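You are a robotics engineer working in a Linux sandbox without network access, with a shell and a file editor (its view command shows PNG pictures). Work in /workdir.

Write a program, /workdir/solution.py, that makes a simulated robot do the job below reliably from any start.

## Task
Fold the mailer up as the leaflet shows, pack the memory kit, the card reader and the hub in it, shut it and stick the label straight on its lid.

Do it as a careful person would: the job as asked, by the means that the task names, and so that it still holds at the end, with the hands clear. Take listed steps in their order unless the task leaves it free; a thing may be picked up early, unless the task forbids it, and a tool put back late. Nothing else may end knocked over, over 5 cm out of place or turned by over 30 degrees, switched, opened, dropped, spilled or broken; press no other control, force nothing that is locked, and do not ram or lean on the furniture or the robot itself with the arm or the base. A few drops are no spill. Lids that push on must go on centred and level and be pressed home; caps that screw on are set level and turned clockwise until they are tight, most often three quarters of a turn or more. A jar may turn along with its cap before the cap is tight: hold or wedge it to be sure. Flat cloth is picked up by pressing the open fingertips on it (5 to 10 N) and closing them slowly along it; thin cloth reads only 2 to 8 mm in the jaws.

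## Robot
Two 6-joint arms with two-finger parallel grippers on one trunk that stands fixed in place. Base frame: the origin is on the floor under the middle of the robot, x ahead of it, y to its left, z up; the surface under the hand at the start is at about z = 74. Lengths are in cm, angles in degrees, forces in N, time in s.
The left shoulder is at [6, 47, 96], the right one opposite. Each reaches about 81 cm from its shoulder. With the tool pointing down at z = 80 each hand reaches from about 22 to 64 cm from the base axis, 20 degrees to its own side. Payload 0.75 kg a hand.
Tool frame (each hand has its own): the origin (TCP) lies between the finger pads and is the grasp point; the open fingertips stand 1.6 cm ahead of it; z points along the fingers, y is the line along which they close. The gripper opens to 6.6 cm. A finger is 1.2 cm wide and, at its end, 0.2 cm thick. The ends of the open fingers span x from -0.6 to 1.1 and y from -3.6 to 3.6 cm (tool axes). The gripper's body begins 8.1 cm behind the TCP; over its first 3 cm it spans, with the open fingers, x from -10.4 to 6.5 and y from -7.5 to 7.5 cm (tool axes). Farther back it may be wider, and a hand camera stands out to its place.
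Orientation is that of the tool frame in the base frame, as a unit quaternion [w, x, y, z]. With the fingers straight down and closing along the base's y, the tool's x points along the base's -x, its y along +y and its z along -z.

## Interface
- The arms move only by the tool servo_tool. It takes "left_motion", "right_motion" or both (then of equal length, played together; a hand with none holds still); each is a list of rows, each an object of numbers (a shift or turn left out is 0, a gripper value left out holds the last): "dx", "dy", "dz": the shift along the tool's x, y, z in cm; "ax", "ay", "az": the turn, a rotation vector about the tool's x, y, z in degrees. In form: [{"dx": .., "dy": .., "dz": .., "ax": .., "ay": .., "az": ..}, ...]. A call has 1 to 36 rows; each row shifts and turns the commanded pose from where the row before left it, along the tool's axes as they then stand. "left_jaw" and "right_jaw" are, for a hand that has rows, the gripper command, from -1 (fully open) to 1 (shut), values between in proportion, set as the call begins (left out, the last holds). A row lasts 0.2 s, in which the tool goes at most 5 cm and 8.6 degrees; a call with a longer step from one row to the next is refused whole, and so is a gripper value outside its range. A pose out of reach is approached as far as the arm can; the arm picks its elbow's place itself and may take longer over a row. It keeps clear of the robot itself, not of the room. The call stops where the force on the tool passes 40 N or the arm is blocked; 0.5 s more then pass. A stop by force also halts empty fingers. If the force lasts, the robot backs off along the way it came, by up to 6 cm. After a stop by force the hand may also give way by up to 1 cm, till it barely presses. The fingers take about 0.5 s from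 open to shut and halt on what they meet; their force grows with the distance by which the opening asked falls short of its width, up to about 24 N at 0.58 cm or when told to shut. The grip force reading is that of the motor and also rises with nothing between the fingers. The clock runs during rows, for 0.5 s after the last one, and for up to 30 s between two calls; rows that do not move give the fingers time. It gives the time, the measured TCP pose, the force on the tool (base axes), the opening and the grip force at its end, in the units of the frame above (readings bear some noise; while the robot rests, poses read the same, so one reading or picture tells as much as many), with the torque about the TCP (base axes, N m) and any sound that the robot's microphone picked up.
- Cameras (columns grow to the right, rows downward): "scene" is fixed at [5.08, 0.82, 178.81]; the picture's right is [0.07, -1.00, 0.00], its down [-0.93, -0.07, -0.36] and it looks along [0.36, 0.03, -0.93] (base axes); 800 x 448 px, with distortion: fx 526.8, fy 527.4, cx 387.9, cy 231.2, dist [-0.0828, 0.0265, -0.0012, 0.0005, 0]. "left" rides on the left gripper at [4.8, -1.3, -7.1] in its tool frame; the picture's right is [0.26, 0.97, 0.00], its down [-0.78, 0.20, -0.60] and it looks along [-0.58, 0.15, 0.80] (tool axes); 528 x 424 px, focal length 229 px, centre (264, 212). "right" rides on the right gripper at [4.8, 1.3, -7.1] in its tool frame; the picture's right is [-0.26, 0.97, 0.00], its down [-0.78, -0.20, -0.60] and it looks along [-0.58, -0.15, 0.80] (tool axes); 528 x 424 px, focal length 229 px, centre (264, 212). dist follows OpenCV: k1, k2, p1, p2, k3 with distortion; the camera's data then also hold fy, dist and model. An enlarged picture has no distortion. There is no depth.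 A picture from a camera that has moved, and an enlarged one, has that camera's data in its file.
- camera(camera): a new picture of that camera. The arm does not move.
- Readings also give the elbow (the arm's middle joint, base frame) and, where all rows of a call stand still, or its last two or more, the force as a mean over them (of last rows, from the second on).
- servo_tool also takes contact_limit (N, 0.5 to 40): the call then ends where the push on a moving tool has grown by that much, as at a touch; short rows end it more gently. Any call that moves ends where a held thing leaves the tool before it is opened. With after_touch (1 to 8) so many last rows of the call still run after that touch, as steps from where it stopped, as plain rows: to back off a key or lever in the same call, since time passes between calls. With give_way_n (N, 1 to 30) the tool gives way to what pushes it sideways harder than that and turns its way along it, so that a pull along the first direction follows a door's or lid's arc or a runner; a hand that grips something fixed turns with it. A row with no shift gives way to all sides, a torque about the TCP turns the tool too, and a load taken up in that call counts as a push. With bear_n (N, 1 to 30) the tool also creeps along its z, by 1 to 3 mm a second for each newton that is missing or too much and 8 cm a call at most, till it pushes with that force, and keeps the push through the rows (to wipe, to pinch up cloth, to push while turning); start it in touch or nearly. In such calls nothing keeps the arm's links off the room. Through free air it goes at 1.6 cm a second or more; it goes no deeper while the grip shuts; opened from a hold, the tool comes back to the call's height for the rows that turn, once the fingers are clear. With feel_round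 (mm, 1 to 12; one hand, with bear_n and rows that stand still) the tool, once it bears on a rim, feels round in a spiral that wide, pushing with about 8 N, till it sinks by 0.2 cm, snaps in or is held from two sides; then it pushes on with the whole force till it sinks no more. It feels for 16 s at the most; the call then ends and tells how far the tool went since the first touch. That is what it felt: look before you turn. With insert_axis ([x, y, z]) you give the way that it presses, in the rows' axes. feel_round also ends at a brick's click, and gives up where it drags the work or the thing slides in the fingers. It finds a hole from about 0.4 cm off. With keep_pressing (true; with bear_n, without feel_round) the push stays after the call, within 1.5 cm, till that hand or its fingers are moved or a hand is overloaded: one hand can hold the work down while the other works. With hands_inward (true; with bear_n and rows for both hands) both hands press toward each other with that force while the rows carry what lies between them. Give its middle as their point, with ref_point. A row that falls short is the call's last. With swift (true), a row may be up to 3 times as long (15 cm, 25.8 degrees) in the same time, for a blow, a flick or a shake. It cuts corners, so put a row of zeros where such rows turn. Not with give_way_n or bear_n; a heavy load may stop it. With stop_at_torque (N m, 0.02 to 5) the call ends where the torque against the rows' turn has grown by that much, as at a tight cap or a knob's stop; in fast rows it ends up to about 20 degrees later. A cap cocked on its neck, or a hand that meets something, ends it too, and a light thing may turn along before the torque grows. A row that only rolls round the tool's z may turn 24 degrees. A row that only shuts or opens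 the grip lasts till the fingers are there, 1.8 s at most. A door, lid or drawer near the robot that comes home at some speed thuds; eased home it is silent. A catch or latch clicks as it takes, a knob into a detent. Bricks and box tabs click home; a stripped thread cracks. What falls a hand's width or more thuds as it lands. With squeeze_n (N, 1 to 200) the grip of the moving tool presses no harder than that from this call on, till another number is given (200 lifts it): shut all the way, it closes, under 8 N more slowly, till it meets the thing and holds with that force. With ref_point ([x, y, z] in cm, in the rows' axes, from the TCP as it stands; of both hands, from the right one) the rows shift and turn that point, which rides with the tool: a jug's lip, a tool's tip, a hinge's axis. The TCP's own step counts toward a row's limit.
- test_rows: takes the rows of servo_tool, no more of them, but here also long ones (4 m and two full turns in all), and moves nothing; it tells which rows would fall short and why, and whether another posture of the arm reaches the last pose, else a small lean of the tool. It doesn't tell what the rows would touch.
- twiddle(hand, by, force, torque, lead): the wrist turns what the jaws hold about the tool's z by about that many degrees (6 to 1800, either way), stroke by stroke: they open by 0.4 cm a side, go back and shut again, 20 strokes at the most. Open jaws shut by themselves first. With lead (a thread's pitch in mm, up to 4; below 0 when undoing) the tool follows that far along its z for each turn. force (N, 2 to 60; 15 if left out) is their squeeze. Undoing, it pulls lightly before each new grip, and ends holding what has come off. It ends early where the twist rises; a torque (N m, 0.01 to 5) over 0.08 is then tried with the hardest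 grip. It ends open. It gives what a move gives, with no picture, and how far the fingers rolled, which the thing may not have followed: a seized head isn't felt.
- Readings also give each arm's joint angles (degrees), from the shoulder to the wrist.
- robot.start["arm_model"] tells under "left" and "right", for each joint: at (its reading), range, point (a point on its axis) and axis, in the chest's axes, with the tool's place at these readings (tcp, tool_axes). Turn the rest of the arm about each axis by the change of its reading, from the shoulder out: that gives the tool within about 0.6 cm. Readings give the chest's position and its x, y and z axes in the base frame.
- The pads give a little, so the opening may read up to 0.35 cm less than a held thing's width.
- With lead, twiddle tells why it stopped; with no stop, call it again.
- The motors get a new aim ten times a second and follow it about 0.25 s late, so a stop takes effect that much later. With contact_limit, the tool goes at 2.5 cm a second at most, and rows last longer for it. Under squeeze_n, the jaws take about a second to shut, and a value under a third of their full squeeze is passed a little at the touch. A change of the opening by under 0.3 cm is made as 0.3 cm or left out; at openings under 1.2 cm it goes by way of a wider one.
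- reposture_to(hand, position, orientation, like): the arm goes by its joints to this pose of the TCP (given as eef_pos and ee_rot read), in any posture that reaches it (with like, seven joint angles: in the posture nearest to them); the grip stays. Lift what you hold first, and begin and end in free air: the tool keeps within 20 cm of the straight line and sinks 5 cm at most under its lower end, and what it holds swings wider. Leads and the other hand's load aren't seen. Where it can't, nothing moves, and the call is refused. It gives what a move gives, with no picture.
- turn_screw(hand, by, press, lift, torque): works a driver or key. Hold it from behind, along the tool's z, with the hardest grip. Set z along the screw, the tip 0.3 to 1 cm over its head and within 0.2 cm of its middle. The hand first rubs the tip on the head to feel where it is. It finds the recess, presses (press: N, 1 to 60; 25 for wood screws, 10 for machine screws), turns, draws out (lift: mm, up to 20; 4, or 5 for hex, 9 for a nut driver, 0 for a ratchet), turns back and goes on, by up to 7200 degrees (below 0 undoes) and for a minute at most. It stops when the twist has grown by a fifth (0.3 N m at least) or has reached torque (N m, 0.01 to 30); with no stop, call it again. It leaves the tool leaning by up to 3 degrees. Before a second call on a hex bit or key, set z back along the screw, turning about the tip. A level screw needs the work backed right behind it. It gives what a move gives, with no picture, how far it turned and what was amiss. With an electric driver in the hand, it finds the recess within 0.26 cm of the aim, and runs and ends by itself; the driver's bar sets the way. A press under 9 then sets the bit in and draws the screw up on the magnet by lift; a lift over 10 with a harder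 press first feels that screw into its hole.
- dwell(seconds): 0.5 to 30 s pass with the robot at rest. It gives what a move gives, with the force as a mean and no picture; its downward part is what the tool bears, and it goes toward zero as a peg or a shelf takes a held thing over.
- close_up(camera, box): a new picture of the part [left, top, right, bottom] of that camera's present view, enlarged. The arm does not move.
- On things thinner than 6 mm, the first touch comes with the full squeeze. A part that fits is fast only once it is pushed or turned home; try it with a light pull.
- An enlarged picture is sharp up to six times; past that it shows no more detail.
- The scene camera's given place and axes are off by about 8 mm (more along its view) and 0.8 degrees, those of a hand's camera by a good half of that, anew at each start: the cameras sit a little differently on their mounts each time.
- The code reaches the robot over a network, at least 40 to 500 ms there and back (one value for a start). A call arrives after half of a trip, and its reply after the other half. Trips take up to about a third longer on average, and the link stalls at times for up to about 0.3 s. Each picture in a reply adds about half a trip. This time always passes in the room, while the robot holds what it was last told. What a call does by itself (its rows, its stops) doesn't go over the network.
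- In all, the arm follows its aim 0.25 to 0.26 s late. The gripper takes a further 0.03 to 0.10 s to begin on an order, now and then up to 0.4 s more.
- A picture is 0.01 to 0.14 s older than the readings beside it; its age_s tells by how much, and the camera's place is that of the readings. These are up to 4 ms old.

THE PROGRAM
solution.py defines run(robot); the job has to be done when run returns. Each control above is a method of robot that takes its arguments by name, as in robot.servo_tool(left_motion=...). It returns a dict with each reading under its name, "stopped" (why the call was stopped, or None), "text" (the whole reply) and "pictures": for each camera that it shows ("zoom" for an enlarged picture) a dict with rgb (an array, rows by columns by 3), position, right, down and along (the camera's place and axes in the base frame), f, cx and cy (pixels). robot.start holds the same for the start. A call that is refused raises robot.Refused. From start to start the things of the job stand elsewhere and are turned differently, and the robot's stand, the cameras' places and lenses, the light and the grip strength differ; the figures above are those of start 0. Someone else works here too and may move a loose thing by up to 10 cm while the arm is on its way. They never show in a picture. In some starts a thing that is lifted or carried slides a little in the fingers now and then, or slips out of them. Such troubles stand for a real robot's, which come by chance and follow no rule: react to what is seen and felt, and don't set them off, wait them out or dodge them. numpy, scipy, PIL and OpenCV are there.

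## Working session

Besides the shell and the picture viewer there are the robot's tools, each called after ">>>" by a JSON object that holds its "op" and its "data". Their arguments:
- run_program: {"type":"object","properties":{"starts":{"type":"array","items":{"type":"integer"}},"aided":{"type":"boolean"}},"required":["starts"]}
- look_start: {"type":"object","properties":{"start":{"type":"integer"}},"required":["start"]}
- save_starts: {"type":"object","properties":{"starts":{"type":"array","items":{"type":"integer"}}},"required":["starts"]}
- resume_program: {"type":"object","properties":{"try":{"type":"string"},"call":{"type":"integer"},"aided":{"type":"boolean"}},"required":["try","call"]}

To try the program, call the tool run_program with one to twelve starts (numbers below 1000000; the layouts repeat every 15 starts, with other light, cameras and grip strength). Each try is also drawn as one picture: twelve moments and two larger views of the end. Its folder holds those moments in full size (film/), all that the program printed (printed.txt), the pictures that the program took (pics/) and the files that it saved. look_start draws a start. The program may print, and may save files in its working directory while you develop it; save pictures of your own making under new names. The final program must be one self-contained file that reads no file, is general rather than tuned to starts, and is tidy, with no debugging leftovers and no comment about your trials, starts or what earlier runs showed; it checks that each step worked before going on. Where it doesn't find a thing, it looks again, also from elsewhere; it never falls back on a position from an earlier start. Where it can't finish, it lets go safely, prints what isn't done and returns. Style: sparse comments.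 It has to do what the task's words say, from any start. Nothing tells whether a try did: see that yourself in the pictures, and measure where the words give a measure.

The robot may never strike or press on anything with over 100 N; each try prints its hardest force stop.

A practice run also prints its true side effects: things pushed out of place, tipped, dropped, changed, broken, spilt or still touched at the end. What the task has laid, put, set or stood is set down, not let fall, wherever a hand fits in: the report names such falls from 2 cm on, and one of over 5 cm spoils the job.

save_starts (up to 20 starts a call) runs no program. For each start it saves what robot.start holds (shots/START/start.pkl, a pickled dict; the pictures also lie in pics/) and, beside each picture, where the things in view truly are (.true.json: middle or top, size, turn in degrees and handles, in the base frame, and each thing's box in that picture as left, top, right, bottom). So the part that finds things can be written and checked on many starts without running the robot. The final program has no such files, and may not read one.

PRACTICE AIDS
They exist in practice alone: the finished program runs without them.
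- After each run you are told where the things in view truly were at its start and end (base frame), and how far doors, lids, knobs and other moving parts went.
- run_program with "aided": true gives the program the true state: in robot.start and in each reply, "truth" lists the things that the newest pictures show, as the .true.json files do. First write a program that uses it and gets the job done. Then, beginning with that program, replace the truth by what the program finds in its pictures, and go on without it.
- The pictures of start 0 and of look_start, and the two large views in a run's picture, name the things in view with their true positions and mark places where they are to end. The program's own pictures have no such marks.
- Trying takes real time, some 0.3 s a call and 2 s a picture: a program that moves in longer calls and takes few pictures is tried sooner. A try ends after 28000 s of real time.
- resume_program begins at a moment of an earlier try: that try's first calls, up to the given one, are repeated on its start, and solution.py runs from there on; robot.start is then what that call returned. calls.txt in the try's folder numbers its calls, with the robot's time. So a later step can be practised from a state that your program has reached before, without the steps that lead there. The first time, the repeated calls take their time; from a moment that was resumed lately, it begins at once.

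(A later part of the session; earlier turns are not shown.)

```bash
cd /workdir/dev; cat vis.py match.py
```

```text
TABLE=74.
def ramp(x,a,b): return np.clip((x-a)/(b-a),0,1)
class View:
    """A white-balanced picture with its camera; fix is a turn and a shift that correct the camera's place."""
    def __init__(s,pic,gain=1,sd=(.8,.8)):
        s.pic=pic; s.pos0=s.pivot=np.array(pic['position'],float); s.fix=np.zeros(6); s.sd=np.repeat(sd,3); s.cache={}
        u,_,vt=np.linalg.svd(np.array([pic['right'],pic['down'],pic['along']],float).T); s.R0=u@vt
        im=(cv2.GaussianBlur(pic['rgb'].astype(np.float32),(0,0),.8)+8)*np.float32(gain)
        s.red=np.log(im[...,0]/im[...,1]); s.blue=np.log(im[...,2]/im[...,1]); s.im=im-8; s.shape=im.shape[:2]
        s.lit=ramp(s.im.max(2),28,42); s.mat=ramp(s.red,-.03,-.08)*ramp(s.red,-.6,-.45)*ramp(s.blue,.12,.05)*s.lit
        greens=s.im[...,1][(s.red<-.09)&(s.im[...,1]>90)]; s.level=np.percentile(greens,75) if len(greens)>3000 else 160
    def maps(s,colours):
        if colours not in s.cache: s.cache[colours]=[m.astype(np.float32) for m in colours(s)]
        return s.cache[colours]
    def place(s,fix=None):
        fix=s.fix if fix is None else fix; S=cv2.Rodrigues(np.radians(fix[:3]))[0]
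        return s.pivot+S@(s.pos0-s.pivot)+fix[3:],S@s.R0
    def local(s,P,fix=None):
        p,R=s.place(fix); return (P-p)@R
    def pixel(s,Q):
        c=s.pic; z=np.maximum(Q[...,2],.5); x,y=Q[...,0]/z,Q[...,1]/z
        if 'dist' in c:
            k1,k2,p1,p2,k3=c['dist']; r=np.minimum(x*x+y*y,1.5); k=1+r*(k1+r*(k2+r*k3))
            x,y=x*k+2*p1*x*y+p2*(r+2*x*x),y*k+p1*(r+2*y*y)+2*p2*x*y
        return np.stack([c['cx']-.5+c['f']*x,c['cy']-.5+c.get('fy',c['f'])*y],-1)
    def project(s,P,fix=None): return s.pixel(s.local(P,fix))
    def sample(s,im,px):
        px=np.asarray(px,np.float32); q=px.reshape(len(px),-1,2)
        return cv2.remap(im,q[...,0],q[...,1],cv2.INTER_LINEAR).reshape(px.shape[:-1]+im.shape[2:])
    def fill(s,mask,P,value=1):
        Q=s.local(P); near=Q[:,2]<1
        if near.all(): return
        if near.any():
            a,b=Q[near][:,None],Q[~near][None]
            Q=np.vstack([Q[~near],(a+(b-a)*((1-a[...,2])/(b[...,2]-a[...,2]))[...,None]).reshape(-1,3)])
        cv2.fillConvexPoly(mask,cv2.convexHull(np.int32(np.round(s.pixel(Q)*8))),value,shift=3)
def white_balance(pic):
    """The gains that give the mat its usual green in this camera."""
    v=View(pic); Q=v.local(np.array([(x,y,TABLE) for x in range(22,60) for y in range(-45,56)])); px=v.pixel(Q[Q[:,2]>5])
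    green,red,blue=(v.sample(im,px) for im in(v.im[...,1],v.red,v.blue)); lit=green>80
    mat=lit&(np.abs(red-np.percentile(red[lit],20))<.04)
    return np.exp([-.145-np.median(red[mat]),0,-.08-np.median(blue[mat])])
def card_colours(v):
    """How much each pixel looks like the thing, how much like its background, and a signal that falls across its edge."""
    card=ramp(v.red,-.02,.03)*ramp(v.red,.55,.45)*ramp(v.blue,-.04,-.09)*ramp(v.blue,-.75,-.6)*v.lit
    return card,v.mat,v.im[...,0]-v.im[...,1]
def hues(v):
    red=ramp(v.red,.25,.38)*ramp(v.red+v.blue,.15,.28); blue=ramp(v.blue,.13,.24)*ramp(v.red,0,-.1); bright=v.im[...,1]/v.level
    yellow=ramp(v.blue+2*v.red,-.12,-.24)*ramp(v.blue,-.22,-.32)*ramp(v.red,-.1,-.04)*ramp(bright,.45,.6)
    cyan=ramp(v.red,-.19,-.27)*ramp(v.blue,-.03,.02)*ramp(v.blue,.24,.15)*ramp(bright,.7,.9)
    return red*v.lit,blue*v.lit,np.maximum(yellow,cyan)
def item_colours(v):
    vivid=np.max(v.maps(hues),0); brown=ramp(v.red,.15,.25)*ramp(v.blue,-.1,-.2)
    return vivid,(1-vivid)*np.maximum(ramp(v.im[...,1],45,60),brown),np.ptp(v.im,axis=2)
def label_colours(v):
    white=ramp(v.im.min(2)/v.level,.95,1.08)*ramp(np.hypot(v.red,v.blue),.13,.08)
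    return white,(1-white)*ramp(v.im[...,1],45,60),v.im.min(2)
def tray_colours(v): return 1-v.mat,v.mat,v.im[...,0]-v.im[...,1]
class Shape:
    """Flat parts of one thickness, to be matched with their outline in pictures."""
    def __init__(s,parts,thick,colours):
        s.parts=[np.array(p,float) for p in parts]; s.thick=thick; s.colours=colours; edges=[]
        for i,A in enumerate(s.parts):
            for a,b in zip(A,np.roll(A,-1,0)):
                L=np.linalg.norm(b-a); k=max(1,int(L/.45)); t=(b-a)/L; o=np.array([t[1],-t[0]]); o*=np.sign(o@(a-A.mean(0)))
                edges+=[(i,*(a+(b-a)*(j+.5)/k),*t,*o) for j in range(k)]
        s.edges=np.array(edges)
    def frames(s,st): return (Rz(st['yaw'])@Rv([st.get('roll',0),st.get('pitch',0),0]))[None],np.array([[st['x'],st['y'],st['z']]])
    def mask(s,view,st):
        mask=np.zeros(view.shape,np.uint8)
        for A,R,t in zip(s.parts,*s.frames(st)): view.fill(mask,np.array([(u,v,w) for u,v in A for w in(0,s.thick)])@R.T+t)
        return mask
    def outline(s,view,st):
        R,t=s.frames(st); E=s.edges; i=E[:,0].astype(int); z=np.zeros((len(i),1))
        def world(p): return np.einsum('nij,nj->ni',R[i],p)+t[i]
        p=np.hstack([E[:,1:3],z+s.thick/2]); Q=view.local(world(p)); px=view.pixel(Q)
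        d=view.project(world(p+.1*np.hstack([E[:,3:5],z])))-px
        n=np.c_[d[:,1],-d[:,0]]/(np.linalg.norm(d,axis=1)[:,None]+1e-9)
        n*=np.sign(((view.project(world(p+.1*np.hstack([E[:,5:7],z])))-px)*n).sum(1)+1e-9)[:,None]
        p[:,2]+=s.thick/2*np.sign(((view.project(world(p+[0,0,.1]))-px)*n).sum(1)); px=view.project(world(p))
        mask=s.mask(view,st).astype(np.float32); h,w=mask.shape
        ok=(Q[:,2]>2)&(px>3).all(1)&(px<[w-4,h-4]).all(1)&(view.sample(mask,px[:,None]+n[:,None]*np.array([2,3.5])[:,None]).max(1)<.3)
        return i[ok],p[ok],px[ok],n[ok],Q[ok,2]/view.pic['f']
    def find_edges(s,view,px,n,reach):
        k=np.arange(-reach-4,reach+5.); line=px[:,None]+n[:,None]*k[:,None]; j=np.arange(4,len(k)-4); r=np.arange(len(px))
        inside,outside,signal=(view.sample(im,line) for im in view.maps(s.colours))
        score=np.minimum((inside[:,j-2]+inside[:,j-3])/2,(outside[:,j+2]+outside[:,j+3])/2)
        best=((score>.6)*((signal[:,j-1]-signal[:,j+1])+30)/(1+(k[j]/reach)**2*2)).argmax(1)
        w=best[:,None]+4+np.arange(-2,3); g=np.maximum(signal[r[:,None],w-1]-signal[r[:,None],w+1],0)**2+1e-6
        return (g*k[w]).sum(1)/g.sum(1),score[r,best]>.6
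    def fit(s,views,st,sd,reaches=(16,10,6,4,3)):
        """Fits the entries of st named in sd, and the views' fixes, to the outline."""
        keys=list(sd); st={**dict.fromkeys(keys,0.),**st}; m=len(keys)
        x0=np.r_[[st[k] for k in keys],np.concatenate([v.fix for v in views])]; x=x0.copy()
        prior=np.r_[[sd[k] for k in keys],np.concatenate([v.sd for v in views])]
        def state(x): return {**st,**dict(zip(keys,map(float,x)))}
        def residual(x):
            R,t=s.frames(state(x))
            return np.concatenate([((v.project(np.einsum('nij,nj->ni',R[i],p)+t[i],x[m+6*k:m+6*k+6])-px)*n).sum(1)/noise for k,(v,(i,p,px,n,noise)) in enumerate(zip(views,found))])
        for reach in reaches:
            found=[]; total=0
            for v in views:
                i,p,px,n,size=s.outline(v,state(x)); total+=len(i)
                d,ok=s.find_edges(v,px,n,reach) if len(i) else (np.zeros(0),np.zeros(0,bool))
                found.append((i[ok],p[ok],(px+n*d[:,None])[ok],n[ok],np.hypot(.5,.04/size[ok])))
            r=residual(x); J=np.array([(residual(x+e)-r)/.01 for e in np.eye(len(x))*.01]).T; dx=np.zeros(len(x))
            for _ in range(6):
                w=1/(1+((r+J@dx)/(reach/2.5))**2)/(reach/3)**2/4
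                H=J.T@(J*w[:,None])+np.diag(prior**-2.); dx=-np.linalg.solve(H,J.T@(w*r)+(x-x0)/prior**2)
            x+=dx
            for k,v in enumerate(views): v.fix=x[m+6*k:m+6*k+6].copy()
        r=residual(x); hits=int((np.abs(r)<2).sum())
        return state(x),dict(hits=hits,share=hits/max(total,1),rms=np.sqrt(np.mean(np.minimum(r*r,9))) if len(r) else 9,sd=dict(zip(keys,np.sqrt(np.diag(np.linalg.inv(H))))),found=found)
    def search(s,views,st,span,turn,step=1.):
        """The best place on a grid about st: the thing's colour inside the outline, the background's outside."""
        c=np.array([st['x'],st['y'],TABLE]); R,t=s.frames(st); probes=[]
        for v in views:
            i,p,px,n,_=s.outline(v,st); k=slice(None,None,max(1,len(i)//90)); inside,outside,_=v.maps(s.colours)
            if not len(i): continue
            P=(np.einsum('nij,nj->ni',R[i],p)+t[i])[k]; d=n[k]@v.place()[1][:,:2].T*.7*step
            probes.append((v,inside-outside,np.vstack([P-d,P+d])-c,np.repeat([1.,-1],len(P))))
        if not probes: return st
        g=np.arange(-span,span+.01,step); shifts=np.array([(x,y,0) for x in g for y in g]); best=(-1e9,0,0)
        for a in np.arange(-turn,turn+.01,3*step):
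            score=sum(v.sample(im,v.project((P@Rz(a).T+c)[None]+shifts[:,None]))@sign for v,im,P,sign in probes)
            best=max(best,(score.max(),a,score.argmax()))
        return {**st,'x':st['x']+shifts[best[2],0],'y':st['y']+shifts[best[2],1],'yaw':st['yaw']+best[1]}
class Slab(Shape):
    def __init__(s,size,colours,hue=None):
        s.half=np.array(size[:2])/2; s.hue=hue; super().__init__([s.half*[(-1,-1),(1,-1),(1,1),(-1,1)]],size[2],colours)
    def locate(s,views,z,xs,ys,cell=.4):
        """Where in the given ranges of x and y the slab lies flat with its foot at z, and how well it shows."""
        x,y=np.meshgrid(np.arange(xs[0]-16,xs[1]+16,cell),np.arange(ys[0]-16,ys[1]+16,cell),indexing='ij'); own=ring=seen=0; best=(-9,0,0)
        for v in views:
            Q=v.local(np.stack([x,y,x*0+z+s.thick*.8],-1)); px=np.where(Q[...,2:]>2,v.pixel(Q),-9); inside,outside,_=v.maps(s.colours)
            own=own+v.sample(inside if s.hue is None else v.maps(hues)[s.hue],px); ring=ring+v.sample(inside,px); seen=seen+v.sample(inside+outside,px)
        grid=np.stack(np.meshgrid(*[np.arange(-15,15.01,cell)]*2,indexing='ij'),-1); allowed=(x>xs[0])&(x<xs[1])&(y>ys[0])&(y<ys[1])
        for yaw in range(-180,0,4):
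            d=(np.abs(grid@Rz(yaw)[:2,:2])-s.half).max(2); kernels=[np.float32(k/k.sum()) for k in((d<0)&(d>-1.2),(d>.2)&(d<1.6))]
            score=np.where(allowed,cv2.filter2D(own/np.maximum(seen,1),-1,kernels[0])-cv2.filter2D(ring/np.maximum(seen,1),-1,kernels[1]),-9)
            best=max(best,(score.max(),yaw,score.argmax()))
        return dict(x=x.flat[best[2]],y=y.flat[best[2]],z=z,yaw=best[1]),best[0]
class Mailer(Shape):
    def __init__(s):
        super().__init__([p[3] for p in PANELS.values()],.3,card_colours); u,v=np.abs(s.edges[:,1]),s.edges[:,2]
        s.corners=[np.array([(u,v,w) for u,v in A for w in(0,.3)]) for A in s.parts]
        s.edges=s.edges[~((u>22.6)&(np.abs(np.abs(v)-2.8)<1.2)|(v<-11.7)&(u<1.3))]
    def frames(s,st):
        G=Rz(st['yaw']); c=np.array([st['x'],st['y'],TABLE]); T=panel_frames(st)
        return np.array([G@T[n][0] for n in PANELS]),np.array([G@T[n][1]+c for n in PANELS])
class Sketch:
    """A coarse copy of a view, to score how well a folded mailer explains its colours and shades."""
    def __init__(s,view,k=4):
        def small(im): return cv2.resize(im.astype(np.float32),None,fx=1/k,fy=1/k,interpolation=cv2.INTER_AREA)
        card,mat,_=view.maps(card_colours); green=np.maximum(view.im[...,1],20); s.view=view; s.k=k
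        s.card=small(card); s.ground=small(np.maximum(mat,(1-card)*ramp(green/view.level,.6,.8))); s.shade=small(card*np.log(green))/(s.card+1e-3)
        y,x=(np.indices(s.card.shape,np.float32)+.5)*k; s.x=(x-view.pic['cx'])/view.pic['f']; s.y=(y-view.pic['cy'])/view.pic['f']
        s.layers={}; s.eye=view.place()
    def layer(s,i,R,t):
        key=i,R.tobytes(),t.tobytes()
        if key not in s.layers:
            R,t=s.eye[1].T@R,(t-s.eye[0])@s.eye[1]; Q=MAILER.corners[i]@R.T+t; px=(s.view.pixel(Q)+.5)/s.k-.5
            mask=np.zeros(s.card.shape,np.uint8); cv2.fillConvexPoly(mask,cv2.convexHull(np.int32(px*16)),1,shift=4)
            at=np.flatnonzero(mask); n=R[:,2]/(R[:,2]@t+.15+1e-6)
            s.layers[key]=at,np.clip(n[0]*s.x.flat[at]+n[1]*s.y.flat[at]+n[2],1/Q[:,2].max(),1/max(Q[:,2].min(),1))
        return s.layers[key]
    def misfit(s,frames):
        """The pixels on the wrong side of the outline, and the spread of shades within each panel."""
        near=np.zeros(s.card.size,np.float32); part=np.zeros(s.card.size,np.intp)
        for i,(R,t) in enumerate(zip(*frames)):
            at,z=s.layer(i,R,t); front=z>near[at]; at=at[front]; near[at]=z[front]; part[at]=i+1
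        at=np.flatnonzero(part); part=part[at]; card,shade=s.card.flat[at],s.shade.flat[at]
        mean=np.bincount(part,card*shade)/(np.bincount(part,card)+1e-3)
        return s.card.sum()-card.sum()+s.ground.flat[at].sum()+card@np.minimum(np.abs(shade-mean[part])*1.5,.8)
MAILER=Mailer(); LABEL=Slab((6,8,0),label_colours); TRAY=Slab((17,24,.8),tray_colours)
ITEMS={'memory kit':Slab((14,4.6,1.6),item_colours,0),'card reader':Slab((11,5,1.6),item_colours,1),'hub':Slab((12,4,1.6),item_colours,2)}
FINGER=np.array([[1.59,1.56,-2],[.81,.04,1.68],[-.17,0,1.6],[-1.42,.33,-2]])
def finger_outline(width):
    out=[]
    for side in(1,-1):
        for a,b,n,t0,t1 in zip(FINGER,FINGER[1:],(16,5,16),(0,.15,0),(1,.9,1)):
            out+=[[*((a+(b-a)*t+[0,width/2,0])*[1,side,1]),*((b-a)*[1,side,1]),side] for t in t0+(t1-t0)*(np.arange(n)+.5)/n]
    return np.array(out)
MOUNT_SD=np.repeat([.4,.5],3)
def fit_mount(view,grey,eye,width):
    """How the hand camera sits on the gripper, from the open fingers' dark outline; returns the fix and its residual function."""
    S=finger_outline(width); x=np.zeros(6); r=np.arange(len(S))
    proj=lambda x,P:view.pixel((P-eye[0]-x[3:])@Rv(x[:3])@eye[1])
    for reach in(44,36,30,20,12,8,5,3):
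        px=proj(x,S[:,:3]); t=proj(x,S[:,:3]+.01*S[:,3:6])-px; n=np.c_[-t[:,1],t[:,0]]*S[:,6:]; n/=np.linalg.norm(n,axis=1)[:,None]
        k=np.arange(-reach-4,reach+5.); g=view.sample(grey,px[:,None]+n[:,None]*k[:,None]); j=np.arange(4,len(k)-4)
        step=(g[:,j+2]-g[:,j-2])*(g[:,j-3]<75)*(g[:,j+3]>85); best=(step/(1+(k[j]/reach)**2)).argmax(1)
        w=best[:,None]+4+np.arange(-2,3); e=np.maximum(g[r[:,None],w+1]-g[r[:,None],w-1],0)**2+1e-6
        ok=step[r,best]>35; px=px+n*((e*k[w]).sum(1)/e.sum(1))[:,None]
        res=lambda x,ok=ok,px=px,n=n:((proj(x,S[ok,:3])-px[ok])*n[ok]).sum(1)/.7
        x=least_squares(lambda x:np.r_[res(x),x/MOUNT_SD],x,loss='soft_l1',f_scale=reach/3,max_nfev=8).x
    return x,res
RANGES=dict(front=(0,96),back=(0,96),lid=(-60,96),flap=(0,104),outer=(0,92),top=(-10,96),inner=(0,110),ear=(-72,112),wing=(0,120))
def usual_folds():
    """Groups of hinges and the angles at which they are apt to rest together."""
    out=[dict(back=b,lid=l) for b,l in((0,0),(0,20),(4,45),(30,45),(60,0),(70,-36),(86,-38),(90,50),(90,90))]
    out+=[dict(front=f,earFL=e,earFR=e) for f,e in((0,0),(45,0),(70,0),(86,-8),(92,-35))]
    return out+[{'outer'+n:a,'top'+n:b,'inner'+n:c} for n in'LR' for a,b,c in((0,0,0),(0,0,14),(0,0,35),(33,0,18),(50,5,30),(52,30,45),(52,55,60),(70,70,80),(90,85,95))]
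def match_folds(views,before,expected):
    """The mailer's place and the angles of its hinges; those that the pictures leave open stay as expected."""
    hoped={**before,**expected}; start=[v.fix.copy() for v in views]
    loose={k:(1 if k in expected else .5 if before[k] else .05)/(4 if k[:3]=='top' else 1) for k in HINGES}
    def refine(st,slack,reaches):
        for v,fix in zip(views,start): v.fix=fix.copy()
        st=MAILER.fit(views,st,dict(x=1,y=1,yaw=3,**{k:slack*loose[k] for k in HINGES}),reaches)[0]
        return {k:0. if k in HINGES and abs(a)<1 else a for k,a in st.items()}
    def surprise(k,a):
        if k in expected: return min(abs(a-hoped[k])*1.5,abs(a-before[k])*1.5+10,40)
        return min(abs(a-before[k])*(2 if before[k] else 10),150)
    def cost(st):
        frames=MAILER.frames(st); return sum(k.misfit(frames) for k in sketches)+sum(surprise(k,st[k]) for k in HINGES)
    sketches=[Sketch(v) for v in views]
    st=min([hoped]+[refine(MAILER.search(views,g,span,turn),2,(16,10,6,4)) for g,span,turn in((hoped,2,12),(hoped,12,39))],key=cost)
    for _ in range(2):
        st=refine(st,3,(10,6,4)); sketches=[Sketch(v) for v in views]
        for change in usual_folds(): st=min(st,{**st,**change},key=cost)
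        for k in HINGES:
            low,high=RANGES[k.rstrip('FBLR')]; children=[n for n in HINGES if PANELS[n][0]==k and n[:3] in('lid','top','inn','fla')]
            st=min([st]+[{**st,k:a} for a in(before[k],hoped[k],*np.linspace(low,high,17))],key=cost)
            st=min([{**st,k:st[k]+d,**{n:st[n]-d*follow for n in children}} for d in(0,-6,-3,3,6) for follow in(0,1) if low-1<st[k]+d<high+1 or not d],key=cost)
    return refine(st,4,(6,4,3))
```

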